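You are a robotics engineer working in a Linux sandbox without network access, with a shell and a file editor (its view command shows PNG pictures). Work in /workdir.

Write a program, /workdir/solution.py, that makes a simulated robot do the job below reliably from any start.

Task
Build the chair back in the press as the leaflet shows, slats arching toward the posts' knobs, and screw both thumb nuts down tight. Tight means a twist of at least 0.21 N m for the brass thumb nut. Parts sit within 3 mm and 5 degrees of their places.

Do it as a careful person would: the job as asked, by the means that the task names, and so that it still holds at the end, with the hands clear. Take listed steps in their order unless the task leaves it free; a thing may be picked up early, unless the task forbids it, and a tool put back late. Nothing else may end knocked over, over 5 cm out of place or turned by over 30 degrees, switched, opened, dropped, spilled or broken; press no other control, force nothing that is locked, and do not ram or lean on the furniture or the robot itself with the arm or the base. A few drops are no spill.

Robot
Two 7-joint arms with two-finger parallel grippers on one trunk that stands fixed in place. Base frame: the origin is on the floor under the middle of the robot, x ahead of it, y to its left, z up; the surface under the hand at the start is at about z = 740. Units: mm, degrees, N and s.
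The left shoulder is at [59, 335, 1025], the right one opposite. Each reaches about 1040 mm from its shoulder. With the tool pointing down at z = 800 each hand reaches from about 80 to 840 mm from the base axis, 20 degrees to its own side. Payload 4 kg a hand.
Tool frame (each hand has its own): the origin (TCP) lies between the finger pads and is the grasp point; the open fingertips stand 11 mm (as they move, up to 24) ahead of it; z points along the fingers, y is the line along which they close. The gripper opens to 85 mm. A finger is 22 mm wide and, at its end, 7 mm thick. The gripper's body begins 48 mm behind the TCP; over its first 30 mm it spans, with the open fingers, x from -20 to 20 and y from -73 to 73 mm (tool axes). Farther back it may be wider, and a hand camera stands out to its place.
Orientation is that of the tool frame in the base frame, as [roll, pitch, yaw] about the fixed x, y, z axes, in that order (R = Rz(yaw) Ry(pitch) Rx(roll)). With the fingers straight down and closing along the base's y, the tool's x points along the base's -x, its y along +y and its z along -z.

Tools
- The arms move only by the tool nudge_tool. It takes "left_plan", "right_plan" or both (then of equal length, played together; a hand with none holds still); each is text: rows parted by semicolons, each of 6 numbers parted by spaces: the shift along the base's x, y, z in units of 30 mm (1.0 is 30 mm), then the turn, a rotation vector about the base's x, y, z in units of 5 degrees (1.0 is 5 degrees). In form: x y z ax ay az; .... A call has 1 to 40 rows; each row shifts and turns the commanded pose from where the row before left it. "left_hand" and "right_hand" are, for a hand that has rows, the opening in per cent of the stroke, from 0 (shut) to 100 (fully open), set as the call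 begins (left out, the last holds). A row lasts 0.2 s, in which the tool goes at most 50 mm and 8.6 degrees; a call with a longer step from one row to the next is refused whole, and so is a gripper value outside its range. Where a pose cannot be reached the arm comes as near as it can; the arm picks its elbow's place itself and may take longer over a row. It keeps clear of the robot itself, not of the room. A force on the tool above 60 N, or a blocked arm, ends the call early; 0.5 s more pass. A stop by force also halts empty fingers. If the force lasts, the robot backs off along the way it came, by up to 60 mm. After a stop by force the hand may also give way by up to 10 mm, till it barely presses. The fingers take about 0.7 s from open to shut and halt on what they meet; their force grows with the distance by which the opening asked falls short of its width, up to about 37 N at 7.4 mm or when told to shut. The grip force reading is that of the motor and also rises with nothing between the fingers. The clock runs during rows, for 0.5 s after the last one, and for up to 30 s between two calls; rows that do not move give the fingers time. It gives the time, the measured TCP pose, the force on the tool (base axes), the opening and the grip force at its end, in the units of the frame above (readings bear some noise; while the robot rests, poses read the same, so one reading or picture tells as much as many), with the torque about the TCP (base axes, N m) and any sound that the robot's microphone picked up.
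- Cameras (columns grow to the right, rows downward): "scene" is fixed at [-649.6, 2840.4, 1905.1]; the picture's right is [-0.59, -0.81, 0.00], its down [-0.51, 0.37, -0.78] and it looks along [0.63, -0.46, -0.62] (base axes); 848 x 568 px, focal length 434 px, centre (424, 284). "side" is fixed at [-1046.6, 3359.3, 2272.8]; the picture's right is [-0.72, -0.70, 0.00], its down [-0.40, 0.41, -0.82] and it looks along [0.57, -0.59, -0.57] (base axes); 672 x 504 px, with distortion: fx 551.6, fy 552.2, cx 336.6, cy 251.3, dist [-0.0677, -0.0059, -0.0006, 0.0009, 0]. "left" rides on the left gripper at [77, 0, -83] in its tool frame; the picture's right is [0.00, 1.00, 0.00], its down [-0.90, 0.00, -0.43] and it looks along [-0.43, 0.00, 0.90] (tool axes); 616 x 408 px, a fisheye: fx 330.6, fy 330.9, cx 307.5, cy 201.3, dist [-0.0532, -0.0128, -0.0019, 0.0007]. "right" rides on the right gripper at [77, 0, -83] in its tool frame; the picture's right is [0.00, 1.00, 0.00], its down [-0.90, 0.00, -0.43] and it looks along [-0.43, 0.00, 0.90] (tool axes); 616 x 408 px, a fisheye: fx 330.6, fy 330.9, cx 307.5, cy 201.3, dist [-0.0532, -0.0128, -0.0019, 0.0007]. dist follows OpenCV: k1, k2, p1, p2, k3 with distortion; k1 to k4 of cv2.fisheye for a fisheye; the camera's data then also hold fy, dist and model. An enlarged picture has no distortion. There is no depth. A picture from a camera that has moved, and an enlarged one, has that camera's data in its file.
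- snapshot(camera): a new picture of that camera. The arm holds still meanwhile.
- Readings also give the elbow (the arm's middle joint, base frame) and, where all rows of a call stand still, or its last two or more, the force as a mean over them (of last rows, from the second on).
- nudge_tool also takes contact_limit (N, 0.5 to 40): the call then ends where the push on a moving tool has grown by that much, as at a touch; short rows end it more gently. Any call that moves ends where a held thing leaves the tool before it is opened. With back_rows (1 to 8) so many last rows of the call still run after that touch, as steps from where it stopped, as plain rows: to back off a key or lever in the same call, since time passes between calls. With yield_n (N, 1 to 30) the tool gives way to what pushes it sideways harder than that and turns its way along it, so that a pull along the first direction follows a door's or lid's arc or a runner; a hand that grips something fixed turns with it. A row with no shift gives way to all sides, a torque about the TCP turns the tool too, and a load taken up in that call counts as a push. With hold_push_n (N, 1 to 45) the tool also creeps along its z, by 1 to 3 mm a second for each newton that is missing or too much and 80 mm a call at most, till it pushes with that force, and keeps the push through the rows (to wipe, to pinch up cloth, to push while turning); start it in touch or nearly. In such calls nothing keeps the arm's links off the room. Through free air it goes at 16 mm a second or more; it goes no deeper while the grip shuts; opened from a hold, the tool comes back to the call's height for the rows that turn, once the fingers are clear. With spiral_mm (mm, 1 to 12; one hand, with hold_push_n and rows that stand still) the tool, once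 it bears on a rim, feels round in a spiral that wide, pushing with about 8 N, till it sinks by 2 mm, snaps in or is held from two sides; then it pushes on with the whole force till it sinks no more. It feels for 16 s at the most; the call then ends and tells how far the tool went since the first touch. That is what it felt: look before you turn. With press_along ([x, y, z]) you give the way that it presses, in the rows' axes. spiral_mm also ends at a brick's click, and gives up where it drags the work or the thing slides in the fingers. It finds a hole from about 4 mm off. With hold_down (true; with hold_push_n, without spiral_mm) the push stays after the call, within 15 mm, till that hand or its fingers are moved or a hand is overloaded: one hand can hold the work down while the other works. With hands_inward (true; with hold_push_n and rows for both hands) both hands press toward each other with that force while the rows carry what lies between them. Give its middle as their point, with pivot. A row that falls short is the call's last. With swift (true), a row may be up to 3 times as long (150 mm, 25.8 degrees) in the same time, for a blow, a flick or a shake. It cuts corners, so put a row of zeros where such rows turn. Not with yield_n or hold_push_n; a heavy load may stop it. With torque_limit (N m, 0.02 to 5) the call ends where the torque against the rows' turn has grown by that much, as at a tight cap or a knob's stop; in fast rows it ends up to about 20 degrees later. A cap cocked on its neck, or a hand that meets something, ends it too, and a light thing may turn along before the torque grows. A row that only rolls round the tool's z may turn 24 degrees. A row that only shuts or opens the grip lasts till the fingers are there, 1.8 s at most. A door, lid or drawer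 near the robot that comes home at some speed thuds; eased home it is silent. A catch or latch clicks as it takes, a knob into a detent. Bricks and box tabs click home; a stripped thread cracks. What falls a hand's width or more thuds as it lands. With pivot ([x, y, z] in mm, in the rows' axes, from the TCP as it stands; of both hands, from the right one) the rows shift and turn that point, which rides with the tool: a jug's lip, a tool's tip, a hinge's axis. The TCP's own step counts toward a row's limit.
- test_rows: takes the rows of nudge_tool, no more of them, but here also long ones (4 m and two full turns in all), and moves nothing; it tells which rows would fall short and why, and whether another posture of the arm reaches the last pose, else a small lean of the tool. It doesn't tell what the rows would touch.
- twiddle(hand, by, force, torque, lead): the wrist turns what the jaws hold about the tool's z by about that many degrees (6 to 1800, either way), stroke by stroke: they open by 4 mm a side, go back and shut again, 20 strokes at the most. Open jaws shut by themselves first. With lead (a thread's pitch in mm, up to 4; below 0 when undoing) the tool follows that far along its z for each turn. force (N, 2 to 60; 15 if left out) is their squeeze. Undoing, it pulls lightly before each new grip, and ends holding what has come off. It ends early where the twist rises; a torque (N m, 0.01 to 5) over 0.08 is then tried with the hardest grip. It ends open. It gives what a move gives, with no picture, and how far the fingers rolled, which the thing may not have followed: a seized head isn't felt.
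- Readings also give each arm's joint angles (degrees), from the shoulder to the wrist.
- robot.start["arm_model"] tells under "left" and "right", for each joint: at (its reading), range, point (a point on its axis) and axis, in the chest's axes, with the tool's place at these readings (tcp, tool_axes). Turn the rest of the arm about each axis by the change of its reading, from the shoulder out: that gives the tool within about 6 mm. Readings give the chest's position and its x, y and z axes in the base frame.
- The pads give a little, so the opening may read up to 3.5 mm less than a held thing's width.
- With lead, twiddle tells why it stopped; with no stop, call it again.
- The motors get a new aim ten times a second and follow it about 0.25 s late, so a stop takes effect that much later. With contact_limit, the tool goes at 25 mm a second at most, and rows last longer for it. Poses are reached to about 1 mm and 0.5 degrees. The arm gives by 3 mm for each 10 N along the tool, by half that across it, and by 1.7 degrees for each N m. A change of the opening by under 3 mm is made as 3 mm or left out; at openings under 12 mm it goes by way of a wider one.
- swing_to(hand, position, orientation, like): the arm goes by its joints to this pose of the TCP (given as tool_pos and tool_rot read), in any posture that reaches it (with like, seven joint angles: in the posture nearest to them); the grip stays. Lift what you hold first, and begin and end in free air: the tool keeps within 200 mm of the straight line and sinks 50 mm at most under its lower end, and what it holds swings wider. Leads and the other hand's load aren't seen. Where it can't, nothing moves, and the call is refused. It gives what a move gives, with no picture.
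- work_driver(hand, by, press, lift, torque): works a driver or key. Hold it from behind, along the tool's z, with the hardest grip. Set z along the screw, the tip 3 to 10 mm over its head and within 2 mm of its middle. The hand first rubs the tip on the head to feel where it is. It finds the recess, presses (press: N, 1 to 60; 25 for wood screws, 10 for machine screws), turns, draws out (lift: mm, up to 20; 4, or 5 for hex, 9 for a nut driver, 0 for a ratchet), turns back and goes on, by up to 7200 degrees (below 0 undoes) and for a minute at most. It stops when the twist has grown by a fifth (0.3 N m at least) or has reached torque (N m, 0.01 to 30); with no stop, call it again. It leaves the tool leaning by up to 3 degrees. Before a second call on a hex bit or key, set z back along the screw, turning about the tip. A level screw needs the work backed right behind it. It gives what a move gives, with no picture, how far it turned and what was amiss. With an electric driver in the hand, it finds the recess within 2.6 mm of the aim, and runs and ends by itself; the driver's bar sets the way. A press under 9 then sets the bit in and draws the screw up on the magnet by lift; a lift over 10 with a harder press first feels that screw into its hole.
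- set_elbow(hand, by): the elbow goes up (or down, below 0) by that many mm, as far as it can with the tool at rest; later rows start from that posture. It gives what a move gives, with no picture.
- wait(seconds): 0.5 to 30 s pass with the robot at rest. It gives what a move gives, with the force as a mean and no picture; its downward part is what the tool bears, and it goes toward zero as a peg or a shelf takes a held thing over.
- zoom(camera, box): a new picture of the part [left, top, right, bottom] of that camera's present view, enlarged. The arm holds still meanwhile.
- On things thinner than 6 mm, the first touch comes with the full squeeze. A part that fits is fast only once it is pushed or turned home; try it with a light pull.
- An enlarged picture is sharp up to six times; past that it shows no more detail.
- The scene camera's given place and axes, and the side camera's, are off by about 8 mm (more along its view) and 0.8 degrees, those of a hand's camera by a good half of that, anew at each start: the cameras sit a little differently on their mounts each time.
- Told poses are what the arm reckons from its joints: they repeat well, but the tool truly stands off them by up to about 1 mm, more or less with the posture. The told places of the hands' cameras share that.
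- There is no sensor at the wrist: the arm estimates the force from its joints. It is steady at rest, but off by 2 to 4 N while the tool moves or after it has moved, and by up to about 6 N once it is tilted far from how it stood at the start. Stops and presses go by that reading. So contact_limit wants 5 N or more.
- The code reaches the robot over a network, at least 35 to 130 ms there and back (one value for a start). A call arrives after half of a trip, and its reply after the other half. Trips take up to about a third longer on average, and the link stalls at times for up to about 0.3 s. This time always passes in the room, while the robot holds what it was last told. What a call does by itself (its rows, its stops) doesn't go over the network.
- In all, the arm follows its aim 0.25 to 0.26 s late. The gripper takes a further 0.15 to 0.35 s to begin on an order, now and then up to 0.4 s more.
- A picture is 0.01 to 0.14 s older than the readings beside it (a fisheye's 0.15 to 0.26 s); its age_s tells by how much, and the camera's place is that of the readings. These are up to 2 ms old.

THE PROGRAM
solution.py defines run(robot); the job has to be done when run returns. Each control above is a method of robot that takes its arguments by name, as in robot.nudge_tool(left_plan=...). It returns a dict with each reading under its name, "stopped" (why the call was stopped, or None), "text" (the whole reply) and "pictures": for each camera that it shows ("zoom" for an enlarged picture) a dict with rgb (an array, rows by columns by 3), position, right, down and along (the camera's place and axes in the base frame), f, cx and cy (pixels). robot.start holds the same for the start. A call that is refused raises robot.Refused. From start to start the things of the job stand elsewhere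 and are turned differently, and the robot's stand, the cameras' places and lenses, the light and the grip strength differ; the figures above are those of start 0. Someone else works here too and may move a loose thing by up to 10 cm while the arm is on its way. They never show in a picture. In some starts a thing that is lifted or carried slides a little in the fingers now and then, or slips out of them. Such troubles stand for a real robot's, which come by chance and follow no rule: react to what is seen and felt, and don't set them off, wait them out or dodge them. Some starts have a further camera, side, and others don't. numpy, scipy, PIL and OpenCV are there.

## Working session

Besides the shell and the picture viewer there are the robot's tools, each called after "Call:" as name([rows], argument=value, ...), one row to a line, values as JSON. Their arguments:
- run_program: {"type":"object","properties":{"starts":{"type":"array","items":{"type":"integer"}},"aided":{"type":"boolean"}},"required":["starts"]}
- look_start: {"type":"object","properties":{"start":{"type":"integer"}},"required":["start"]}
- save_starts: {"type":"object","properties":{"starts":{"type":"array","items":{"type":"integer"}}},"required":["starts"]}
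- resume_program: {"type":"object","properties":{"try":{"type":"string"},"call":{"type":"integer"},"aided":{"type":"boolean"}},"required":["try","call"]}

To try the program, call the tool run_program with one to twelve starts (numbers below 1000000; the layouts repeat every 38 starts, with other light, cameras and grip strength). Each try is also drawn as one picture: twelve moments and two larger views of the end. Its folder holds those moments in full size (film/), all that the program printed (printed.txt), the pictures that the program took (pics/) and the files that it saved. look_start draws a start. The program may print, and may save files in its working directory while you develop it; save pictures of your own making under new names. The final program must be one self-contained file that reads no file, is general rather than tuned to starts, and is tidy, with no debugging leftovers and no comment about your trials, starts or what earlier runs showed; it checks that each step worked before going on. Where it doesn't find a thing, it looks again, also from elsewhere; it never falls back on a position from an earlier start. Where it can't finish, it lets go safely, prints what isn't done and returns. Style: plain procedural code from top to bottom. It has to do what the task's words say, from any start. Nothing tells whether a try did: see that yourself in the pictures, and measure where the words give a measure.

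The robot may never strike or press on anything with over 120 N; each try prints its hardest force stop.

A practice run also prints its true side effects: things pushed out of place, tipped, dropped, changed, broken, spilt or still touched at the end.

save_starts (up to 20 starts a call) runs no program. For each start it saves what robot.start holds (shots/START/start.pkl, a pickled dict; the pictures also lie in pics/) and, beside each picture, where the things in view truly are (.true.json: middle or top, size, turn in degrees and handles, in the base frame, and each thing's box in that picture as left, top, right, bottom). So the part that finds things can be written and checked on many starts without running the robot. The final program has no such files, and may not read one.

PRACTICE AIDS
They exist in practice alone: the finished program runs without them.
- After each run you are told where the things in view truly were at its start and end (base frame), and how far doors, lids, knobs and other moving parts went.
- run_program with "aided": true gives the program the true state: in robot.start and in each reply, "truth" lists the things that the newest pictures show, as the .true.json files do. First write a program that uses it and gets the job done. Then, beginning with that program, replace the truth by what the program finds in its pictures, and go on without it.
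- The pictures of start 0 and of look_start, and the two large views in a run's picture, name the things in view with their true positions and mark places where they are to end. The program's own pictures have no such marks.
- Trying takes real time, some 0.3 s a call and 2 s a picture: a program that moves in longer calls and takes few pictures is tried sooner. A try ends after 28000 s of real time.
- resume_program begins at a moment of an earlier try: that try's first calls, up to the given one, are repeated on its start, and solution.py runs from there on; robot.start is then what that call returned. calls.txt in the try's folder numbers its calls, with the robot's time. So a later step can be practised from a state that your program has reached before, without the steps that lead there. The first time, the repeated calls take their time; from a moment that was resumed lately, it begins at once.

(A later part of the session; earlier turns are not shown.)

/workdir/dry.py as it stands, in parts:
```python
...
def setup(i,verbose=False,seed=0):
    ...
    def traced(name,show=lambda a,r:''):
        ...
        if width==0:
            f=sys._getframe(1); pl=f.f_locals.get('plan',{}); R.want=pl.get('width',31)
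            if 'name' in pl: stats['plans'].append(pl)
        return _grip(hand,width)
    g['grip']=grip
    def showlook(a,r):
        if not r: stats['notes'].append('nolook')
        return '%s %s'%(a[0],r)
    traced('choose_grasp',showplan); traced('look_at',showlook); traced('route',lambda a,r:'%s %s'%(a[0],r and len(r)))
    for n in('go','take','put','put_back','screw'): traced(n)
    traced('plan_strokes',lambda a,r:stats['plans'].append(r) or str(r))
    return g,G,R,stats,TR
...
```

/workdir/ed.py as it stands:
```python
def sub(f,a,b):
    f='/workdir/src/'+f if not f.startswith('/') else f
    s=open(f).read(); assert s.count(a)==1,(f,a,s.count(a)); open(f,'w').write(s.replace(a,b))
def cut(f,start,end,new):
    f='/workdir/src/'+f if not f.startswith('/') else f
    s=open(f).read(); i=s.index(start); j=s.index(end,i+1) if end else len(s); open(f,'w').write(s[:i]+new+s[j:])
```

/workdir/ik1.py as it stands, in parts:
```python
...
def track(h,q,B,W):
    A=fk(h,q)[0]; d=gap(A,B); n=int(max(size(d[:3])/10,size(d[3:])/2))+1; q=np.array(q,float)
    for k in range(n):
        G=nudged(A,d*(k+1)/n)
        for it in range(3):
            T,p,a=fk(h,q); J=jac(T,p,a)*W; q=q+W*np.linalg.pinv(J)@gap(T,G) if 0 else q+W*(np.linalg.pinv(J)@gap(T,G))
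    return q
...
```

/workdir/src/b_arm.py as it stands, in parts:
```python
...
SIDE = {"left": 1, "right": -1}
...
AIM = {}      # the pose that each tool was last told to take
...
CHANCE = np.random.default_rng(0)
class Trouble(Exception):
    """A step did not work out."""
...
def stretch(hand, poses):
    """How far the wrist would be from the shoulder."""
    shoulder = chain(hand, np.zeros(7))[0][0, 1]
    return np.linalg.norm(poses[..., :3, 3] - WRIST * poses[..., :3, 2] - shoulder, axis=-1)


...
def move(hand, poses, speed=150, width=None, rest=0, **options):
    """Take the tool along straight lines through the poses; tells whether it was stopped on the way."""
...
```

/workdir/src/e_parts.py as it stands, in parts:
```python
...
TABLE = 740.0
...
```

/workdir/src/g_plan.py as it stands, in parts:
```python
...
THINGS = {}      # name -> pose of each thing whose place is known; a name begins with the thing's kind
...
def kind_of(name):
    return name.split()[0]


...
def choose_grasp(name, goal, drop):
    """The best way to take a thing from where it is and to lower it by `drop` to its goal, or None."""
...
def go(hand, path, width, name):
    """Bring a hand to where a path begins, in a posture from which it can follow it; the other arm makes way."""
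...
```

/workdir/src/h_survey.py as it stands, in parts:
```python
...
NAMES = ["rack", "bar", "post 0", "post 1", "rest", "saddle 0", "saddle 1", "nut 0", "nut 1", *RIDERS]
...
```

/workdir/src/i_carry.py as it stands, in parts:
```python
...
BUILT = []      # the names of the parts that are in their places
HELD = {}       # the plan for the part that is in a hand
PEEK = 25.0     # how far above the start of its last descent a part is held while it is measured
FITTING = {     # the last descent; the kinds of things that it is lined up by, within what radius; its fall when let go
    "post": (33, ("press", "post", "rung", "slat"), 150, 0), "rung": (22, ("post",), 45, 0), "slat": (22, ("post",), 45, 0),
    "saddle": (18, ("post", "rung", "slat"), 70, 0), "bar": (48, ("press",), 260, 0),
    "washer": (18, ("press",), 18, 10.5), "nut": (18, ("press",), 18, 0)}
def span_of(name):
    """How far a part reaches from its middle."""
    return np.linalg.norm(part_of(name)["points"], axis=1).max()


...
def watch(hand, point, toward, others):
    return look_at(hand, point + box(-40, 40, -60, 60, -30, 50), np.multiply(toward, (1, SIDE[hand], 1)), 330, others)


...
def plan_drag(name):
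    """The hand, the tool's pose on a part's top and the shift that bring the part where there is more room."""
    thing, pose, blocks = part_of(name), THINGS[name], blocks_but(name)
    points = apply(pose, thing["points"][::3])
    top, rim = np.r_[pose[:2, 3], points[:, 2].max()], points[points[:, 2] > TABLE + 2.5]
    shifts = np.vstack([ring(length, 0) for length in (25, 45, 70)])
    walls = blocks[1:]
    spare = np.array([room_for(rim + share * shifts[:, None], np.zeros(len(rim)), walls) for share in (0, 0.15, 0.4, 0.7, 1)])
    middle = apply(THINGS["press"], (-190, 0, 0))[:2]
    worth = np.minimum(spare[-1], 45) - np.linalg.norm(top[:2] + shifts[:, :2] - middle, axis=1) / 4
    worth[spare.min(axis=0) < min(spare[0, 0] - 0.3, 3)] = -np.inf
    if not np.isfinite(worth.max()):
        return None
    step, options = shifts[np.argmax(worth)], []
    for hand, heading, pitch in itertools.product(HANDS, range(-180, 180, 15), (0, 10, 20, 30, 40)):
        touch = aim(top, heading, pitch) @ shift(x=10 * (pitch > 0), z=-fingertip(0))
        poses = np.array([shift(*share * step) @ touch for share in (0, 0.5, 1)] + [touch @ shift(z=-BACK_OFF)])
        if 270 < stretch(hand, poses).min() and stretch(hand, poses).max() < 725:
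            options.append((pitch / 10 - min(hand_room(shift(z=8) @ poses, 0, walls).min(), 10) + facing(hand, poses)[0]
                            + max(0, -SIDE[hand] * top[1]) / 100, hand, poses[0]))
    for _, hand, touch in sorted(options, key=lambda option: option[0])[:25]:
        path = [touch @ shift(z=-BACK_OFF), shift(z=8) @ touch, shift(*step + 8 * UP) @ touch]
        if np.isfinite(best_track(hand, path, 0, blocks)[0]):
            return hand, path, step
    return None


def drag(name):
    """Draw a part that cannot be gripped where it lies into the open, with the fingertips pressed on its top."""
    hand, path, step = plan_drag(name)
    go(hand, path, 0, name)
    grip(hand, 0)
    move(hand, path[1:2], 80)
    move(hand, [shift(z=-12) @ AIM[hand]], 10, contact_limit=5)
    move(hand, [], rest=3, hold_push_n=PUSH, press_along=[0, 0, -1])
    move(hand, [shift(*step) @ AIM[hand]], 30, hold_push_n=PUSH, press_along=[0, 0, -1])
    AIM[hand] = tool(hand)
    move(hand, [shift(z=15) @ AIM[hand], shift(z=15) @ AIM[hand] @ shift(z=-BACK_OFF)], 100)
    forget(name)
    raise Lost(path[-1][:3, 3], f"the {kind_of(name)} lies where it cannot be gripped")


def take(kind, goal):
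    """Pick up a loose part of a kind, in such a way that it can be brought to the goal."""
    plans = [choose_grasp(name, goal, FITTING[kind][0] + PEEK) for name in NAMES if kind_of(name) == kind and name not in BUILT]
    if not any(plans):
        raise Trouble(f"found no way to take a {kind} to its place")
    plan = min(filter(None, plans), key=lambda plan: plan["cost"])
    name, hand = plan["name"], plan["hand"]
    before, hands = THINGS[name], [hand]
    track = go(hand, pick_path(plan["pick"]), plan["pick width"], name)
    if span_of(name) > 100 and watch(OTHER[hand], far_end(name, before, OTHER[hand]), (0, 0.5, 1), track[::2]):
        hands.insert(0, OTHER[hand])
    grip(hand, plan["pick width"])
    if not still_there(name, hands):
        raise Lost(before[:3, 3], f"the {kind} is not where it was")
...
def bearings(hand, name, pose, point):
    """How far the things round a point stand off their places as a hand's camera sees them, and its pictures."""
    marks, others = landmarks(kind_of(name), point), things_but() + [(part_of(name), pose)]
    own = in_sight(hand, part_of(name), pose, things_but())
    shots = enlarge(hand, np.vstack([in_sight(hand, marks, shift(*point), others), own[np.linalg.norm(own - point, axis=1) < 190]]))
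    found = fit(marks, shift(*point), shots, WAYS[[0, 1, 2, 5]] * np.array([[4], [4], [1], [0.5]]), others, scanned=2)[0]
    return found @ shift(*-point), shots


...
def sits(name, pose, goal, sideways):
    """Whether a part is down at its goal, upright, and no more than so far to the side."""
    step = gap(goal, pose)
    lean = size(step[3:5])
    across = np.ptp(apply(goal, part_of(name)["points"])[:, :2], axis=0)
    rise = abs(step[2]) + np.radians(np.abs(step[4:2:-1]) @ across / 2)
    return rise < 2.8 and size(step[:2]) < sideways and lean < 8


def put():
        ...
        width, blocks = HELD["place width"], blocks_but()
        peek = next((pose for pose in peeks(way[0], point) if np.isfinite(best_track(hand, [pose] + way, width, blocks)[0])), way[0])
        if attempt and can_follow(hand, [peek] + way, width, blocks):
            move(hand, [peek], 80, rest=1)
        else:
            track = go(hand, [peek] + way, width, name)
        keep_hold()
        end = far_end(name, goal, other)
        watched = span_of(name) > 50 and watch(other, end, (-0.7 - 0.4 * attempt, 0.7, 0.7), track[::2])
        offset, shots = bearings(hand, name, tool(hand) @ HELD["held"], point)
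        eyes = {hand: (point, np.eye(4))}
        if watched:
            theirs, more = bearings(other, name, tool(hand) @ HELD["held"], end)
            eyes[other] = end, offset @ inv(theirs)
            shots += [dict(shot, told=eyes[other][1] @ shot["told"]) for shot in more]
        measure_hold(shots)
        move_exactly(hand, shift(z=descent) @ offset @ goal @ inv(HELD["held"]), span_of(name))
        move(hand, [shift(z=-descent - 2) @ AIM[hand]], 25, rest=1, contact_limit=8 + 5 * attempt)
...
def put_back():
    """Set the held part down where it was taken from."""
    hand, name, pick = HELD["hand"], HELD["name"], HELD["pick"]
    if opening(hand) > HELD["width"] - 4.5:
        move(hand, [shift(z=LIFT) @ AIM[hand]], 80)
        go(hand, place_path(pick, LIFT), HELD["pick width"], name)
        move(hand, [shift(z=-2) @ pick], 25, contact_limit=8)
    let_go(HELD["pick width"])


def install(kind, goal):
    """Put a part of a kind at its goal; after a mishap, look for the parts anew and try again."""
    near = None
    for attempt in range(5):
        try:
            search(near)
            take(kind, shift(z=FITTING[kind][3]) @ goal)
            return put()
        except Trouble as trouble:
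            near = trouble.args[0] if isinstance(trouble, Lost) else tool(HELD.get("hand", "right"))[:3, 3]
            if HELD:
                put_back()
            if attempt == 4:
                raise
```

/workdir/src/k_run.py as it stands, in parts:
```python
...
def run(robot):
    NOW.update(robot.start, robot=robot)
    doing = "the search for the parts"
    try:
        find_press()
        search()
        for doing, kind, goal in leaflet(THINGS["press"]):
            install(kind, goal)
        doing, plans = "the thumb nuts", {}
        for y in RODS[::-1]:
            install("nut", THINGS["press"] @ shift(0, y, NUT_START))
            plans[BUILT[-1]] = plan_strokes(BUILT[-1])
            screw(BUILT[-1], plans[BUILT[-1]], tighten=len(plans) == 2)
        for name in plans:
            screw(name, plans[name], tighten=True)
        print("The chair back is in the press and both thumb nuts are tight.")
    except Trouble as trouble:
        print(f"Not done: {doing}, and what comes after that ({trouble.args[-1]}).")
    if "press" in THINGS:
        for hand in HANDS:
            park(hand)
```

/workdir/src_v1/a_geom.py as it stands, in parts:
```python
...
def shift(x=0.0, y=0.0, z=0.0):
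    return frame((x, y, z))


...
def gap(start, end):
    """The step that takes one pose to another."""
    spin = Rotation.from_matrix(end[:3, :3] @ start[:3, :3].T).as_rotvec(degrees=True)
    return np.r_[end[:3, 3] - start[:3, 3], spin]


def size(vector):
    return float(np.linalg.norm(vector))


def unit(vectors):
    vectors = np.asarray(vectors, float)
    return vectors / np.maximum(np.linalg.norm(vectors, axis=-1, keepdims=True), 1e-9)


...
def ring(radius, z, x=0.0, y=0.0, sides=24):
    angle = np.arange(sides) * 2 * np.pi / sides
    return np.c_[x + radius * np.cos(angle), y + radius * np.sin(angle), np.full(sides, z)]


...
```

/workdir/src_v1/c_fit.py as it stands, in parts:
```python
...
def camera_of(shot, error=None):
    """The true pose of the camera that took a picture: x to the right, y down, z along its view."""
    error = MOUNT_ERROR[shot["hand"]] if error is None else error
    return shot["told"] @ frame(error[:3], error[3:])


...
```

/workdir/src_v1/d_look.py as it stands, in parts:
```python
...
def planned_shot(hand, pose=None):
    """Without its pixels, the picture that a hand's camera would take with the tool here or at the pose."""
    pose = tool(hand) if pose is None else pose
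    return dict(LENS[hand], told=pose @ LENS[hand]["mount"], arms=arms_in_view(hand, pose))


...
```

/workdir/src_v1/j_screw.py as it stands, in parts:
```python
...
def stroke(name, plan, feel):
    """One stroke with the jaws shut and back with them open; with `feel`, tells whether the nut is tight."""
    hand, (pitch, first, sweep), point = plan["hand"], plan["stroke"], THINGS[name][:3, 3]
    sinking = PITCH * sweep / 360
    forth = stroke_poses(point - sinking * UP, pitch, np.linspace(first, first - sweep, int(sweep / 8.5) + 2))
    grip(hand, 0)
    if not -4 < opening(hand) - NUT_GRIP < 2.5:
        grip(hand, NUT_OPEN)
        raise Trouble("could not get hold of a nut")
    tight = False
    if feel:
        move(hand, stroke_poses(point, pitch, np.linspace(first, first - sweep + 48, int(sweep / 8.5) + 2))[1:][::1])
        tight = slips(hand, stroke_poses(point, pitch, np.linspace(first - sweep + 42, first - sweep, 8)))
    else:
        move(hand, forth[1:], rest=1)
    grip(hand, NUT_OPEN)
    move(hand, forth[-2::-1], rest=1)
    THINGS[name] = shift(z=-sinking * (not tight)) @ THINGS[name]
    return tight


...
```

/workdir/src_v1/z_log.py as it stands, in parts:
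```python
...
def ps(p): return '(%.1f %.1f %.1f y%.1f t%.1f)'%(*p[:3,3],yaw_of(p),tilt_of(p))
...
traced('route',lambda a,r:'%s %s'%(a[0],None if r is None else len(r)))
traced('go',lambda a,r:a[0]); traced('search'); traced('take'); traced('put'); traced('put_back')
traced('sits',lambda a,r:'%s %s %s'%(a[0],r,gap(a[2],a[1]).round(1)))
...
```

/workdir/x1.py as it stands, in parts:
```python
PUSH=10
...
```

Call:
run_program(starts=[25,15,4,2], aided=true)

```text
start 25: the program ran to its end; ended at 106 s after 88 calls; force stops 0; side effects: none; picture: runs/029_start25/film.png
truly, at the start (base frame, mm): ash chair post middle [466.0, 49.0, 754.0], turned -91.0 degrees; ash chair post middle [551.0, -101.0, 754.0], turned -79.0 degrees; short oak rung middle [456.0, 398.0, 818.0], turned -63.0 degrees; short oak rung middle [506.0, 423.0, 818.0], turned -63.0 degrees; short oak rung middle [555.0, 447.0, 818.0], turned -63.0 degrees; arched cherry slat middle [489.0, 334.0, 818.0], turned -63.0 degrees; arched cherry slat middle [538.0, 358.0, 818.0], turned -63.0 degrees; arched cherry slat middle [587.0, 383.0, 818.0], turned -63.0 degrees; walnut saddle block middle [759.0, -279.0, 752.0], turned -20.0 degrees; walnut saddle block middle [415.0, -45.0, 752.0], turned -7.0 degrees; press bar middle [643.0, -24.0, 750.0], turned -91.0 degrees; steel washer middle [658.0, -325.0, 756.0], turned -90.0 degrees; steel washer middle [658.0, -395.0, 756.0], turned -90.0 degrees; brass thumb nut middle [485.0, -411.0, 747.0], turned 121.0 degrees; brass thumb nut middle [427.0, -298.0, 747.0], turned -52.0 degrees
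truly, at the end (base frame, mm): ash chair post middle [466.0, 49.0, 754.0], turned -91.0 degrees; ash chair post middle [551.0, -101.0, 754.0], turned -79.0 degrees; short oak rung middle [456.0, 398.0, 818.0], turned -63.0 degrees; short oak rung middle [506.0, 423.0, 818.0], turned -63.0 degrees; short oak rung middle [555.0, 447.0, 818.0], turned -63.0 degrees; arched cherry slat middle [489.0, 334.0, 818.0], turned -63.0 degrees; arched cherry slat middle [538.0, 358.0, 818.0], turned -63.0 degrees; arched cherry slat middle [587.0, 383.0, 818.0], turned -63.0 degrees; walnut saddle block middle [760.0, -304.0, 752.0], turned -19.0 degrees; walnut saddle block middle [415.0, -45.0, 752.0], turned -7.0 degrees; press bar middle [628.0, 41.0, 750.0], turned -89.0 degrees; steel washer middle [658.0, -325.0, 756.0], turned -90.0 degrees; steel washer middle [658.0, -395.0, 756.0], turned -90.0 degrees; brass thumb nut middle [504.0, -346.0, 747.0], turned 122.0 degrees; brass thumb nut middle [427.0, -298.0, 747.0], turned -52.0 degrees; washer rest middle [658.0, -360.0, 747.0], turned -90.0 degrees
bar right (642.9 -23.0 792.2 y30.0 t0.0) [-18.12  67.61   0.  ] -> [ -16.8   65.6    0.    -0.    -0.  -178.5]
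nut 1 right (486.3 -411.6 789.2 y-30.0 t20.0) [18.12 67.61  0.  ] -> [17.8 66.6  0.   0.   0.   1.4]
saddle 1 right (759.4 -279.2 796.2 y0.0 t0.0) [ -0. -45.   0.] -> [ -0.1 -24.3   0.    0.    0.    0.8]

start 15: the program ran to its end; ended at 102 s after 90 calls; force stops 0; side effects: none; picture: runs/029_start15/film.png
truly, at the start (base frame, mm): ash chair post middle [504.0, -17.0, 754.0], turned 89.0 degrees; ash chair post middle [571.0, -143.0, 754.0], turned -96.0 degrees; short oak rung middle [544.0, 398.0, 818.0], turned -111.0 degrees; short oak rung middle [595.0, 378.0, 818.0], turned -111.0 degrees; short oak rung middle [647.0, 358.0, 818.0], turned -111.0 degrees; arched cherry slat middle [518.0, 331.0, 818.0], turned -111.0 degrees; arched cherry slat middle [569.0, 311.0, 818.0], turned -111.0 degrees; arched cherry slat middle [621.0, 291.0, 818.0], turned -111.0 degrees; walnut saddle block middle [553.0, -462.0, 752.0], turned -57.0 degrees; walnut saddle block middle [476.0, -441.0, 752.0], turned -114.0 degrees; press bar middle [642.0, -41.0, 750.0], turned -90.0 degrees; steel washer middle [707.0, -346.0, 756.0], turned -100.0 degrees; steel washer middle [695.0, -415.0, 756.0], turned -100.0 degrees; brass thumb nut middle [800.0, -324.0, 747.0], turned 142.0 degrees; brass thumb nut middle [585.0, -398.0, 747.0], turned 97.0 degrees
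truly, at the end (base frame, mm): ash chair post middle [504.0, -17.0, 754.0], turned 89.0 degrees; ash chair post middle [571.0, -143.0, 754.0], turned -96.0 degrees; short oak rung middle [544.0, 398.0, 818.0], turned -111.0 degrees; short oak rung middle [595.0, 378.0, 818.0], turned -111.0 degrees; short oak rung middle [647.0, 358.0, 818.0], turned -111.0 degrees; arched cherry slat middle [518.0, 331.0, 818.0], turned -111.0 degrees; arched cherry slat middle [569.0, 311.0, 818.0], turned -111.0 degrees; arched cherry slat middle [621.0, 291.0, 818.0], turned -111.0 degrees; walnut saddle block middle [572.0, -469.0, 752.0], turned -58.0 degrees; walnut saddle block middle [476.0, -441.0, 752.0], turned -114.0 degrees; press bar middle [662.0, -28.0, 750.0], turned -90.0 degrees; steel washer middle [707.0, -346.0, 756.0], turned -100.0 degrees; steel washer middle [695.0, -415.0, 756.0], turned -100.0 degrees; brass thumb nut middle [803.0, -369.0, 747.0], turned 142.0 degrees; brass thumb nut middle [585.0, -398.0, 747.0], turned 97.0 degrees; washer rest middle [701.0, -380.0, 747.0], turned -100.0 degrees
bar right (640.9 -40.2 792.2 y30.0 t0.0) [21.65 12.5   0.  ] -> [  21.3   11.6    0.    -0.    -0.  -179.4]
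nut 1 right (803.5 -319.4 788.6 y60.0 t10.0) [ -0. -45.   0.] -> [  2.9 -44.1   0.    0.    0.    5.1]
saddle 0 right (549.8 -460.6 798.0 y-30.0 t30.0) [24.15 -6.47  0.  ] -> [19.4 -7.1  0.   0.   0.  -0.3]

start 4: the program ran to its end; ended at 94 s after 80 calls; force stops 0; side effects: none; picture: runs/029_start4/film.png
truly, at the start (base frame, mm): ash chair post middle [485.0, -1.0, 754.0], turned -88.0 degrees; ash chair post middle [593.0, -47.0, 754.0], turned -91.0 degrees; short oak rung middle [565.0, 401.0, 818.0], turned -120.0 degrees; short oak rung middle [613.0, 374.0, 818.0], turned -120.0 degrees; short oak rung middle [661.0, 347.0, 818.0], turned -120.0 degrees; arched cherry slat middle [529.0, 339.0, 818.0], turned -120.0 degrees; arched cherry slat middle [577.0, 311.0, 818.0], turned -120.0 degrees; arched cherry slat middle [625.0, 284.0, 818.0], turned -120.0 degrees; walnut saddle block middle [873.0, -462.0, 752.0], turned -132.0 degrees; walnut saddle block middle [625.0, -392.0, 752.0], turned -90.0 degrees; press bar middle [661.0, -56.0, 750.0], turned -88.0 degrees; steel washer middle [728.0, -367.0, 756.0], turned -98.0 degrees; steel washer middle [719.0, -436.0, 756.0], turned -98.0 degrees; brass thumb nut middle [594.0, -328.0, 747.0], turned 54.0 degrees; brass thumb nut middle [507.0, -468.0, 747.0], turned -125.0 degrees
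truly, at the end (base frame, mm): ash chair post middle [485.0, -1.0, 754.0], turned -88.0 degrees; ash chair post middle [593.0, -47.0, 754.0], turned -91.0 degrees; short oak rung middle [565.0, 401.0, 818.0], turned -120.0 degrees; short oak rung middle [613.0, 374.0, 818.0], turned -120.0 degrees; short oak rung middle [661.0, 347.0, 818.0], turned -120.0 degrees; arched cherry slat middle [529.0, 339.0, 818.0], turned -120.0 degrees; arched cherry slat middle [577.0, 311.0, 818.0], turned -120.0 degrees; arched cherry slat middle [625.0, 284.0, 818.0], turned -120.0 degrees; walnut saddle block middle [848.0, -446.0, 752.0], turned -132.0 degrees; walnut saddle block middle [625.0, -392.0, 752.0], turned -90.0 degrees; press bar middle [656.0, -31.0, 750.0], turned -87.0 degrees; steel washer middle [728.0, -367.0, 756.0], turned -98.0 degrees; steel washer middle [719.0, -436.0, 756.0], turned -98.0 degrees; brass thumb nut middle [536.0, -295.0, 747.0], turned 54.0 degrees; brass thumb nut middle [507.0, -468.0, 747.0], turned -125.0 degrees; washer rest middle [724.0, -402.0, 747.0], turned -98.0 degrees
bar right (660.5 -56.1 792.2 y30.0 t0.0) [-6.47 24.15  0.  ] -> [-5.7 24.6  0.   0.   0.   0.7]
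nut 0 right (593.4 -328.5 787.2 y0.0 t0.0) [-60.62  35.     0.  ] -> [-58.6  33.1   0.    0.    0.   -0.7]
saddle 1 right (868.9 -461.3 798.0 y-15.0 t30.0) [-38.97  22.5    0.  ] -> [-26.   16.3   0.    0.    0.    0.4]

start 2: the program ran to its end; ended at 110 s after 87 calls; force stops 1, the hardest at 60 N; side effects: none; picture: runs/029_start2/film.png
truly, at the start (base frame, mm): ash chair post middle [465.0, -40.0, 754.0], turned 95.0 degrees; ash chair post middle [573.0, -22.0, 754.0], turned -89.0 degrees; short oak rung middle [454.0, 403.0, 818.0], turned -93.0 degrees; short oak rung middle [509.0, 401.0, 818.0], turned -93.0 degrees; short oak rung middle [564.0, 398.0, 818.0], turned -93.0 degrees; arched cherry slat middle [450.0, 332.0, 818.0], turned -93.0 degrees; arched cherry slat middle [505.0, 329.0, 818.0], turned -93.0 degrees; arched cherry slat middle [560.0, 326.0, 818.0], turned -93.0 degrees; walnut saddle block middle [416.0, -373.0, 752.0], turned 2.0 degrees; walnut saddle block middle [472.0, -301.0, 752.0], turned -94.0 degrees; press bar middle [634.0, 12.0, 750.0], turned -91.0 degrees; steel washer middle [670.0, -331.0, 756.0], turned -102.0 degrees; steel washer middle [656.0, -400.0, 756.0], turned -102.0 degrees; brass thumb nut middle [503.0, -415.0, 747.0], turned 46.0 degrees; brass thumb nut middle [569.0, -384.0, 747.0], turned -174.0 degrees; parts block middle [507.0, 368.0, 751.0], turned -93.0 degrees
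truly, at the end (base frame, mm): ash chair post middle [465.0, -40.0, 754.0], turned 95.0 degrees; ash chair post middle [573.0, -22.0, 754.0], turned -89.0 degrees; short oak rung middle [454.0, 403.0, 818.0], turned -93.0 degrees; short oak rung middle [509.0, 401.0, 818.0], turned -93.0 degrees; short oak rung middle [564.0, 398.0, 818.0], turned -93.0 degrees; arched cherry slat middle [450.0, 332.0, 818.0], turned -93.0 degrees; arched cherry slat middle [505.0, 329.0, 818.0], turned -93.0 degrees; arched cherry slat middle [560.0, 326.0, 818.0], turned -93.0 degrees; walnut saddle block middle [416.0, -373.0, 752.0], turned 2.0 degrees; walnut saddle block middle [439.0, -290.0, 752.0], turned -92.0 degrees; press bar middle [630.0, 34.0, 750.0], turned -90.0 degrees; steel washer middle [670.0, -331.0, 756.0], turned -102.0 degrees; steel washer middle [656.0, -400.0, 756.0], turned -102.0 degrees; brass thumb nut middle [503.0, -415.0, 747.0], turned 46.0 degrees; brass thumb nut middle [571.0, -317.0, 747.0], turned -175.0 degrees; parts block middle [507.0, 368.0, 751.0], turned -93.0 degrees
bar left (634.8 11.7 792.2 y-30.0 t0.0) [-6.47 24.15  0.  ] -> [  -4.4   21.7    0.    -0.    -0.  -179.6]
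nut 0 right (570.3 -384.2 787.2 y0.0 t0.0) [ 0. 70.  0.] -> [ 0.2 68.9  0.   0.   0.   1.5]
saddle 0 right (472.5 -301.2 796.2 y0.0 t0.0) [-67.61  18.12   0.  ] -> [-33.6  12.4   0.    0.    0.    2.2]
```

```bash
cd /workdir && grep -n -B7 -A4 'STOP' runs/029_start2/log.txt | grep -v contact_limit.*STOP | cut -c1-330 | grep -A40 -B8 -E 'STOP' | head -50; echo; grep -E 'hold_push|contact_limit' runs/029_start25/log.txt | cut -c1-330
```

```text
115- search  [5.1s]
116- route right 1 [0.0s]
117-   #75 92s swing r [472.7, -300.6, 857.8] [179.9, -0.1, 0.1] F [-1.2, 0.2, 1.3] T [-0.19, -0.15, 0.08] w 85.2 J [3, 28, 0, 108, 0, 43, -4]  
118-   #76 93s nudge r [472.6, -300.8, 858.3] [179.9, -0.1, 0.1] F [-0.9, 0.1, 1.5] T [-0.17, -0.13, 0.07] w 85.2 J [3, 28, 0, 108, 0, 43, -4]  
119- go right [1.6s]
120-   #77 94s nudge r [472.6, -300.9, 858.4] [179.9, -0.1, 0.1] F [-0.9, 0.1, 1.6] T [-0.17, -0.12, 0.08] w 0.0 J [3, 28, 0, 108, 0, 43, -4] {'right_hand': 0.0} 
121-   #78 96s nudge r [472.4, -301.1, 796.0] [179.9, -0.1, 0.1] F [-0.6, -0.5, -0.4] T [0.04, 0.0, 0.08] w 0.0 J [3, 35, 0, 111, 0, 32, -4]  
123-   #80 99s nudge r [473.1, -301.2, 787.7] [179.9, -0.1, 0.1] F [-2.9, -1.0, 11.1] T [0.01, 0.14, 0.02] w 0.0 J [3, 36, 0, 112, 0, 31, -4] {'hold_push_n': 10, 'press_along': [0, 0, -1]} 
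124:   #81 102s nudge r [415.6, -286.1, 787.8] [179.9, -1.1, -0.3] F [0.0, 0.6, 2.3] T [-0.24, -0.11, -0.14] w 0.0 J [7, 31, 0, 123, 0, 23, -8] {'hold_push_n': 10, 'press_along': [0, 0, -1]} STOP stopped in row 12 (right hand): the force on the tool passed its limit at 60 N (the readings are from after the stop); the commanded p
125-   #82 104s nudge r [415.0, -286.4, 873.5] [179.9, -1.2, -0.3] F [0.6, -0.3, 2.3] T [0.0, 0.03, 0.05] w 0.0 J [6, 20, 0, 118, 0, 40, -7]  
126- route right 1 [0.0s]
127-   #83 107s swing r [322.4, -252.9, 1032.6] [179.4, -24.5, -22.4] F [0.9, 0.0, 0.6] T [-0.07, 0.21, -0.11] w 0.0 J [-17, -18, -40, 124, 7, 53, -49]  
128-   #84 108s nudge r [322.1, -252.7, 1032.5] [179.4, -24.4, -22.3] F [0.9, 1.1, 0.3] T [-0.25, 0.16, -0.1] w 0.0 J [-17, -18, -40, 124, 7, 53, -49]  

   #45 39s nudge r [642.9, -22.4, 784.1] [-180.0, 0.1, 30.1] F [0.6, -2.7, 1.9] T [0.38, 0.16, -0.08] w 0.0 J [36, 63, 23, 52, -22, 68, 13] {'contact_limit': 5} STOP stopped in row 6 (right hand): the force on the tool changed by as much as was asked; the commanded pose now lies on the row's line, as far along as the tool got
   #46 41s nudge r [643.0, -22.4, 784.1] [-180.0, 0.0, 30.1] F [-3.1, -4.5, 10.1] T [0.37, 0.19, -0.07] w 0.0 J [36, 63, 23, 52, -22, 68, 13] {'hold_push_n': 10, 'press_along': [0, 0, -1]} 
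   #47 44s nudge r [628.1, 42.4, 784.1] [179.8, -0.1, 30.0] F [0.2, -6.8, 10.8] T [0.37, -0.04, -0.01] w 0.0 J [40, 66, 23, 44, -22, 72, 6] {'hold_push_n': 10, 'press_along': [0, 0, -1]} 
   #65 69s nudge r [486.4, -411.4, 781.3] [-179.9, -20.0, -30.1] F [2.1, -3.5, 2.6] T [0.58, 0.32, 0.07] w 0.0 J [41, 58, 74, 129, -93, 47, 60] {'contact_limit': 5} STOP stopped in row 6 (right hand): the force on the tool changed by as much as was asked; the commanded pose now lies on the row's line, as far along as the tool go
   #66 70s nudge r [486.3, -411.4, 781.1] [-179.9, -20.1, -30.2] F [0.5, -2.6, 11.2] T [0.56, 0.42, 0.1] w 0.0 J [41, 58, 73, 129, -93, 47, 60] {'hold_push_n': 10, 'press_along': [0, 0, -1]} 
   #67 74s nudge r [505.1, -346.5, 781.1] [-180.0, -20.3, -30.3] F [-2.4, -5.6, 9.7] T [0.48, -0.21, 0.35] w 0.0 J [51, 58, 72, 125, -88, 43, 44] {'hold_push_n': 10, 'press_along': [0, 0, -1]} 
   #80 95s nudge r [759.5, -279.8, 788.1] [180.0, 0.0, 0.1] F [1.0, -2.1, 1.3] T [0.28, 0.17, 0.14] w 0.0 J [7, 69, 11, 33, -11, 77, 0] {'contact_limit': 5} STOP stopped in row 6 (right hand): the force on the tool changed by as much as was asked; the commanded pose now lies on the row's line, as far along as the tool got
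   #81 96s nudge r [759.5, -279.8, 788.1] [180.0, -0.1, 0.1] F [-2.9, -2.4, 10.0] T [0.27, 0.31, 0.13] w 0.0 J [6, 69, 11, 33, -11, 77, 0] {'hold_push_n': 10, 'press_along': [0, 0, -1]} 
   #82 98s nudge r [761.2, -318.7, 788.2] [-179.6, -0.4, 0.3] F [-0.4, 0.9, 9.5] T [0.58, 0.36, 0.03] w 0.0 J [3, 69, 11, 34, -11, 76, 3] {'hold_push_n': 10, 'press_along': [0, 0, -1]} 
```

```bash
cd /workdir && python3 - <<'E'
from ed import *
C='i_carry.py'
sub(C,'for length in (25, 45, 70)])','for length in (15, 28)])')
sub(C,'''    move(hand, [], rest=3, hold_push_n=PUSH, press_along=[0, 0, -1])
    move(hand, [shift(*step) @ AIM[hand]], 30, hold_push_n=PUSH, press_along=[0, 0, -1])
''','''    move(hand, [], rest=3, hold_push_n=8, press_along=[0, 0, -1])
    move(hand, [shift(*step) @ AIM[hand]], 20, hold_push_n=8, press_along=[0, 0, -1])
''')
sub(C,'''    hand, path, step = plan_drag(name)
    go(hand, path, 0, name)
''','''    hand, path, step = plan_drag(name)
    go(hand, path, 0, name)
''')
sub(C,'''            return hand, path, step
    return None
''','''            return hand, path, step
    raise Trouble(f"found no way to take a {kind_of(name)}")
''')
sub(C,'''    if not np.isfinite(worth.max()):
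        return None
''','')
sub(C,'''        if 270 < stretch(hand, poses).min() and stretch(hand, poses).max() < 725:''','''        if np.isfinite(worth.max()) and 270 < stretch(hand, poses).min() and stretch(hand, poses).max() < 725:''')
sub(C,'''    plans = [choose_grasp(name, goal, FITTING[kind][0] + PEEK) for name in NAMES if kind_of(name) == kind and name not in BUILT]
    if not any(plans):
        raise Trouble(f"found no way to take a {kind} to its place")
''','''    names = [name for name in NAMES if kind_of(name) == kind and name not in BUILT]
    names = [name for name in names if size(gap(goal, THINGS[name])[:3]) < 30] or names
    plans = [choose_grasp(name, goal, FITTING[kind][0] + PEEK) for name in names]
    if not any(plans):
        lying = [name for name in names if THINGS[name][2, 3] < TABLE + 16]
        if not lying:
            raise Trouble(f"found no way to take a {kind} to its place")
        drag(lying[CHANCE.integers(len(lying))])
''')
sub(C,'''    rise = abs(step[2]) + np.radians(np.abs(step[4:2:-1]) @ across / 2)
    return rise < 2.8 and''','''    rise = step[2] + np.radians(np.abs(step[4:2:-1]) @ across / 2)
    return -7 < rise < 2.8 and''')
sub(C,'''    return found @ shift(*-point), shots
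''','''    if kind_of(name) == "saddle":
        found[1, 3] = point[1]
    return found @ shift(*-point), shots
''')
sub(C,'''        watched = span_of(name) > 50 and watch(other, end, (-0.7 - 0.4 * attempt, 0.7, 0.7), track[::2])
''','''        own = camera_of(planned_shot(hand))[:3, 3] - end
        sides = sorted(ring(1, 0.75)[6:13], key=lambda side: abs(unit(own[:2] * (1, SIDE[other])) @ side[:2]) + abs(side.sum() - 0.75) / 3)
        watched = span_of(name) > 50 and any(watch(other, end, side, track[::2]) for side in sides[2 * attempt::3])
''')
sub(C,'''        move(hand, [shift(z=-2) @ pick], 25, contact_limit=8)
''','''        move(hand, [shift(z=-2) @ pick], 25, contact_limit=8)
        THINGS[name] = pick @ HELD["held"]
''')
sub(C,'for attempt in range(5):\n        try:','for attempt in range(7):\n        try:')
sub(C,'if attempt == 4:','if attempt == 6:')
sub('j_screw.py','[1:][::1]','[1:]')
sub('z_log.py',"traced('go',","traced('plan_drag',lambda a,r:'%s %s %s'%(r[0],ps(r[1][1]),r[2])); traced('go',")
s=open('dry.py').read()
s=s.replace("    traced('choose_grasp'","""    _pd=G.plan_drag
    def plan_drag(name):
        r=_pd(name); stats['notes'].append('drag '+name); G.THINGS[name]=G.shift(*r[2])@G.THINGS[name]; _go=G.go
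        keep=G.THINGS[name]; G.THINGS[name]=G.shift(*-r[2])@keep
        def forget(n): G.THINGS[n]=keep
        g['forget']=forget
        return r
    g['plan_drag']=plan_drag
    traced('choose_grasp'""")
open('dry.py','w').write(s)
E
python3 dry.py 2 4 26 > /tmp/d0.txt 2>&1 & python3 dry.py 25 15 34 > /tmp/d1.txt 2>&1; wait; cat /tmp/d0.txt /tmp/d1.txt | sed -e 's/Not done: //; s/, and what comes after that//' | cut -c1-300; python3 mk.py
```

```text
2 px702 py8 OK cpu 45 clock 776 sw 90 short 0 por4 rul1 rul1 rul1 sll6 slr5 sll3 pol4 sal3 sar3 bar6 war4 war1 nur4 l30/60/120 nur2 r15/60/120 {'drag bar': 1, 'take:the bar lies where it cannot be gripped': 1}
4 px753 py-43 OK cpu 43 clock 826 sw 97 short 0 por6 rul2 rul1 rul1 sll8 sll5 sll4 por6 sar7 sar2 bar10 war4 war2 nul4 l30/30/90 nur2 r45/30/90 {'drag saddle 1': 2, 'take:the saddle lies where it cannot be gripped': 2}
26 px702 py10 OK cpu 47 clock 749 sw 87 short 0 pol3 rul1 rul1 rul1 sll6 sll4 sll4 pol4 sal3 sar2 bar4 wal4 war1 nul2 l30/60/120 nur2 r15/60/120 {'drag bar': 1, 'take:the bar lies where it cannot be gripped': 1}
25 px705 py13 OK cpu 44 clock 748 sw 84 short 0 pol3 rul1 rul1 rul1 slr4 sll3 sll2 por4 sal2 sar4 bar4 wal5 war1 nul3 l30/60/120 nur2 r15/60/120 {'drag bar': 1, 'take:the bar lies where it cannot be gripped': 1}
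15 px753 py-38 OK cpu 46 clock 814 sw 101 short 0 por7 rul2 rul2 rul2 sll9 sll7 sll5 por7 sar7 sar3 bar9 war5 war2 nur4 l30/30/90 nur3 r45/30/90 {'drag nut 1': 1, 'take:the nut lies where it cannot be gripped': 1}
34 px701 py6 OK cpu 43 clock 745 sw 88 short 0 pol3 rul1 rul1 rul1 sll6 slr4 sll3 pol4 sal4 sar2 bal4 wal5 war1 nul4 l30/60/120 nur1 r15/60/120 
```

Call:
run_program(starts=[0,5,8,11], aided=true)

```text
start 0: the program ran to its end; ended at 1026 s after 648 calls; force stops 0; side effects: none; picture: runs/030_start0/film.png
truly, at the start (base frame, mm): ash chair post middle [361.0, -34.0, 754.0], turned -92.0 degrees; ash chair post middle [419.0, 93.0, 754.0], turned -89.0 degrees; short oak rung middle [450.0, 454.0, 818.0], turned -90.0 degrees; short oak rung middle [505.0, 454.0, 818.0], turned -90.0 degrees; short oak rung middle [560.0, 454.0, 818.0], turned -90.0 degrees; arched cherry slat middle [451.0, 382.0, 818.0], turned -90.0 degrees; arched cherry slat middle [506.0, 382.0, 818.0], turned -90.0 degrees; arched cherry slat middle [561.0, 382.0, 818.0], turned -90.0 degrees; walnut saddle block middle [436.0, -351.0, 752.0], turned -29.0 degrees; walnut saddle block middle [341.0, -377.0, 752.0], turned -174.0 degrees; press bar middle [521.0, 27.0, 750.0], turned -88.0 degrees; steel washer middle [621.0, -319.0, 756.0], turned -107.0 degrees; steel washer middle [601.0, -386.0, 756.0], turned -107.0 degrees; brass thumb nut middle [357.0, -292.0, 747.0], turned -87.0 degrees; brass thumb nut middle [414.0, -417.0, 747.0], turned -67.0 degrees
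truly, at the end (base frame, mm): ash chair post middle [603.0, 3.0, 782.0], turned -90.0 degrees; ash chair post middle [603.0, 3.0, 920.0], turned -90.0 degrees; short oak rung middle [603.0, 170.0, 851.0], turned -150.0 degrees; short oak rung middle [603.0, 50.0, 851.0], turned -135.0 degrees; short oak rung middle [603.0, 110.0, 851.0], turned -150.0 degrees; arched cherry slat middle [603.0, -81.0, 851.0], turned -90.0 degrees; arched cherry slat middle [603.0, -21.0, 851.0], turned -90.0 degrees; arched cherry slat middle [603.0, -141.0, 851.0], turned -90.0 degrees; walnut saddle block middle [603.0, 140.0, 934.0], turned 90.0 degrees; walnut saddle block middle [603.0, -105.0, 934.0], turned 89.0 degrees; press bar middle [602.0, 9.0, 956.0], turned -90.0 degrees; steel washer middle [602.0, 250.0, 967.0], turned -135.0 degrees; steel washer middle [603.0, -230.0, 967.0], turned -53.0 degrees; brass thumb nut middle [603.0, 250.0, 976.0], turned -25.0 degrees; brass thumb nut middle [603.0, -230.0, 976.0], turned 29.0 degrees
The chair back is in the press and both thumb nuts are tight.

start 5: the program ran to its end; ended at 1267 s after 835 calls; force stops 0; side effects: none; picture: runs/030_start5/film.png
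truly, at the start (base frame, mm): ash chair post middle [468.0, -48.0, 754.0], turned -91.0 degrees; ash chair post middle [528.0, -47.0, 754.0], turned -90.0 degrees; short oak rung middle [628.0, 336.0, 818.0], turned -88.0 degrees; short oak rung middle [683.0, 338.0, 818.0], turned -88.0 degrees; short oak rung middle [738.0, 339.0, 818.0], turned -88.0 degrees; arched cherry slat middle [630.0, 264.0, 818.0], turned -88.0 degrees; arched cherry slat middle [685.0, 266.0, 818.0], turned -88.0 degrees; arched cherry slat middle [740.0, 267.0, 818.0], turned -88.0 degrees; walnut saddle block middle [542.0, -360.0, 752.0], turned 77.0 degrees; walnut saddle block middle [466.0, -348.0, 752.0], turned 120.0 degrees; press bar middle [573.0, -42.0, 750.0], turned -90.0 degrees; steel washer middle [665.0, -384.0, 756.0], turned -73.0 degrees; steel washer middle [685.0, -451.0, 756.0], turned -73.0 degrees; brass thumb nut middle [640.0, -6.0, 747.0], turned -25.0 degrees; brass thumb nut middle [777.0, -457.0, 747.0], turned -102.0 degrees; walnut hand knob middle [458.0, 530.0, 748.0], turned -90.0 degrees
truly, at the end (base frame, mm): ash chair post middle [703.0, -47.0, 782.0], turned -90.0 degrees; ash chair post middle [703.0, -47.0, 920.0], turned -90.0 degrees; short oak rung middle [703.0, 120.0, 851.0], turned -120.0 degrees; short oak rung middle [703.0, 0.0, 851.0], turned -135.0 degrees; short oak rung middle [703.0, 60.0, 851.0], turned -105.0 degrees; arched cherry slat middle [703.0, -71.0, 851.0], turned -90.0 degrees; arched cherry slat middle [703.0, -131.0, 850.0], turned -90.0 degrees; arched cherry slat middle [703.0, -191.0, 850.0], turned -90.0 degrees; walnut saddle block middle [704.0, -155.0, 933.0], turned 90.0 degrees; walnut saddle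 block middle [703.0, 89.0, 934.0], turned 90.0 degrees; press bar middle [704.0, -40.0, 955.0], turned -90.0 degrees; steel washer middle [704.0, 199.0, 967.0], turned -20.0 degrees; steel washer middle [704.0, -280.0, 966.0], turned -68.0 degrees; brass thumb nut middle [703.0, 200.0, 976.0], turned 19.0 degrees; brass thumb nut middle [703.0, -280.0, 975.0], turned 59.0 degrees
The chair back is in the press and both thumb nuts are tight.

start 8: the program ran to its end; ended at 1172 s after 764 calls; force stops 0; side effects: none; picture: runs/030_start8/film.png
truly, at the start (base frame, mm): ash chair post middle [370.0, -21.0, 754.0], turned -88.0 degrees; ash chair post middle [440.0, -75.0, 754.0], turned -89.0 degrees; short oak rung middle [453.0, 297.0, 818.0], turned -60.0 degrees; short oak rung middle [501.0, 325.0, 818.0], turned -60.0 degrees; short oak rung middle [548.0, 352.0, 818.0], turned -60.0 degrees; arched cherry slat middle [489.0, 235.0, 818.0], turned -60.0 degrees; arched cherry slat middle [536.0, 262.0, 818.0], turned -60.0 degrees; arched cherry slat middle [584.0, 289.0, 818.0], turned -60.0 degrees; walnut saddle block middle [411.0, -406.0, 752.0], turned 55.0 degrees; walnut saddle block middle [757.0, -498.0, 752.0], turned -99.0 degrees; press bar middle [509.0, -116.0, 750.0], turned -86.0 degrees; steel washer middle [545.0, -419.0, 756.0], turned -88.0 degrees; steel washer middle [547.0, -489.0, 756.0], turned -88.0 degrees; brass thumb nut middle [337.0, -326.0, 747.0], turned -27.0 degrees; brass thumb nut middle [382.0, -484.0, 747.0], turned -21.0 degrees; parts block middle [517.0, 296.0, 751.0], turned -60.0 degrees
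truly, at the end (base frame, mm): ash chair post middle [603.0, -97.0, 782.0], turned -90.0 degrees; ash chair post middle [603.0, -97.0, 920.0], turned -90.0 degrees; short oak rung middle [532.0, 115.0, 747.0], turned -176.0 degrees; short oak rung middle [663.0, 87.0, 773.0], turned 65.0 degrees; short oak rung middle [603.0, -50.0, 851.0], turned -89.0 degrees; arched cherry slat middle [604.0, -241.0, 850.0], turned -90.0 degrees; arched cherry slat middle [603.0, -181.0, 850.0], turned -90.0 degrees; arched cherry slat middle [603.0, -121.0, 851.0], turned -90.0 degrees; walnut saddle block middle [603.0, 41.0, 934.0], turned -90.0 degrees; walnut saddle block middle [604.0, -205.0, 933.0], turned -90.0 degrees; press bar middle [603.0, -90.0, 955.0], turned -90.0 degrees; steel washer middle [604.0, -330.0, 966.0], turned -68.0 degrees; steel washer middle [604.0, 149.0, 967.0], turned 128.0 degrees; brass thumb nut middle [603.0, 150.0, 976.0], turned 120.0 degrees; brass thumb nut middle [603.0, -330.0, 975.0], turned 121.0 degrees
The chair back is in the press and both thumb nuts are tight.

start 11: the program ran to its end; ended at 615 s after 461 calls; force stops 0; side effects: none; picture: runs/030_start11/film.png
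truly, at the start (base frame, mm): ash chair post middle [530.0, 37.0, 754.0], turned -89.0 degrees; ash chair post middle [611.0, 39.0, 754.0], turned -90.0 degrees; short oak rung middle [568.0, 411.0, 818.0], turned -84.0 degrees; short oak rung middle [622.0, 417.0, 818.0], turned -84.0 degrees; short oak rung middle [677.0, 423.0, 818.0], turned -84.0 degrees; arched cherry slat middle [575.0, 339.0, 818.0], turned -84.0 degrees; arched cherry slat middle [630.0, 345.0, 818.0], turned -84.0 degrees; arched cherry slat middle [685.0, 351.0, 818.0], turned -84.0 degrees; walnut saddle block middle [531.0, -281.0, 752.0], turned -147.0 degrees; walnut saddle block middle [538.0, -389.0, 752.0], turned 56.0 degrees; press bar middle [672.0, -22.0, 750.0], turned -89.0 degrees; steel washer middle [708.0, -332.0, 756.0], turned -78.0 degrees; steel washer middle [722.0, -400.0, 756.0], turned -78.0 degrees; brass thumb nut middle [611.0, -256.0, 747.0], turned 91.0 degrees; brass thumb nut middle [464.0, -88.0, 747.0], turned 77.0 degrees; parts block middle [626.0, 384.0, 751.0], turned -84.0 degrees
truly, at the end (base frame, mm): ash chair post middle [753.0, 3.0, 782.0], turned -90.0 degrees; ash chair post middle [753.0, 3.0, 920.0], turned -90.0 degrees; short oak rung middle [753.0, 170.0, 851.0], turned -75.0 degrees; short oak rung middle [753.0, 110.0, 851.0], turned -105.0 degrees; short oak rung middle [753.0, 50.0, 851.0], turned -105.0 degrees; arched cherry slat middle [753.0, -21.0, 851.0], turned -90.0 degrees; arched cherry slat middle [753.0, -81.0, 851.0], turned -90.0 degrees; arched cherry slat middle [753.0, -141.0, 851.0], turned -90.0 degrees; walnut saddle block middle [754.0, 138.0, 934.0], turned -90.0 degrees; walnut saddle block middle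 [753.0, -106.0, 934.0], turned 90.0 degrees; press bar middle [753.0, 10.0, 956.0], turned -90.0 degrees; steel washer middle [754.0, 250.0, 967.0], turned -96.0 degrees; steel washer middle [753.0, -230.0, 967.0], turned -60.0 degrees; brass thumb nut middle [611.0, -256.0, 747.0], turned 91.0 degrees; brass thumb nut middle [754.0, 250.0, 976.0], turned -30.0 degrees
Not done: the thumb nuts, and what comes after that (could not get hold of a nut).
```

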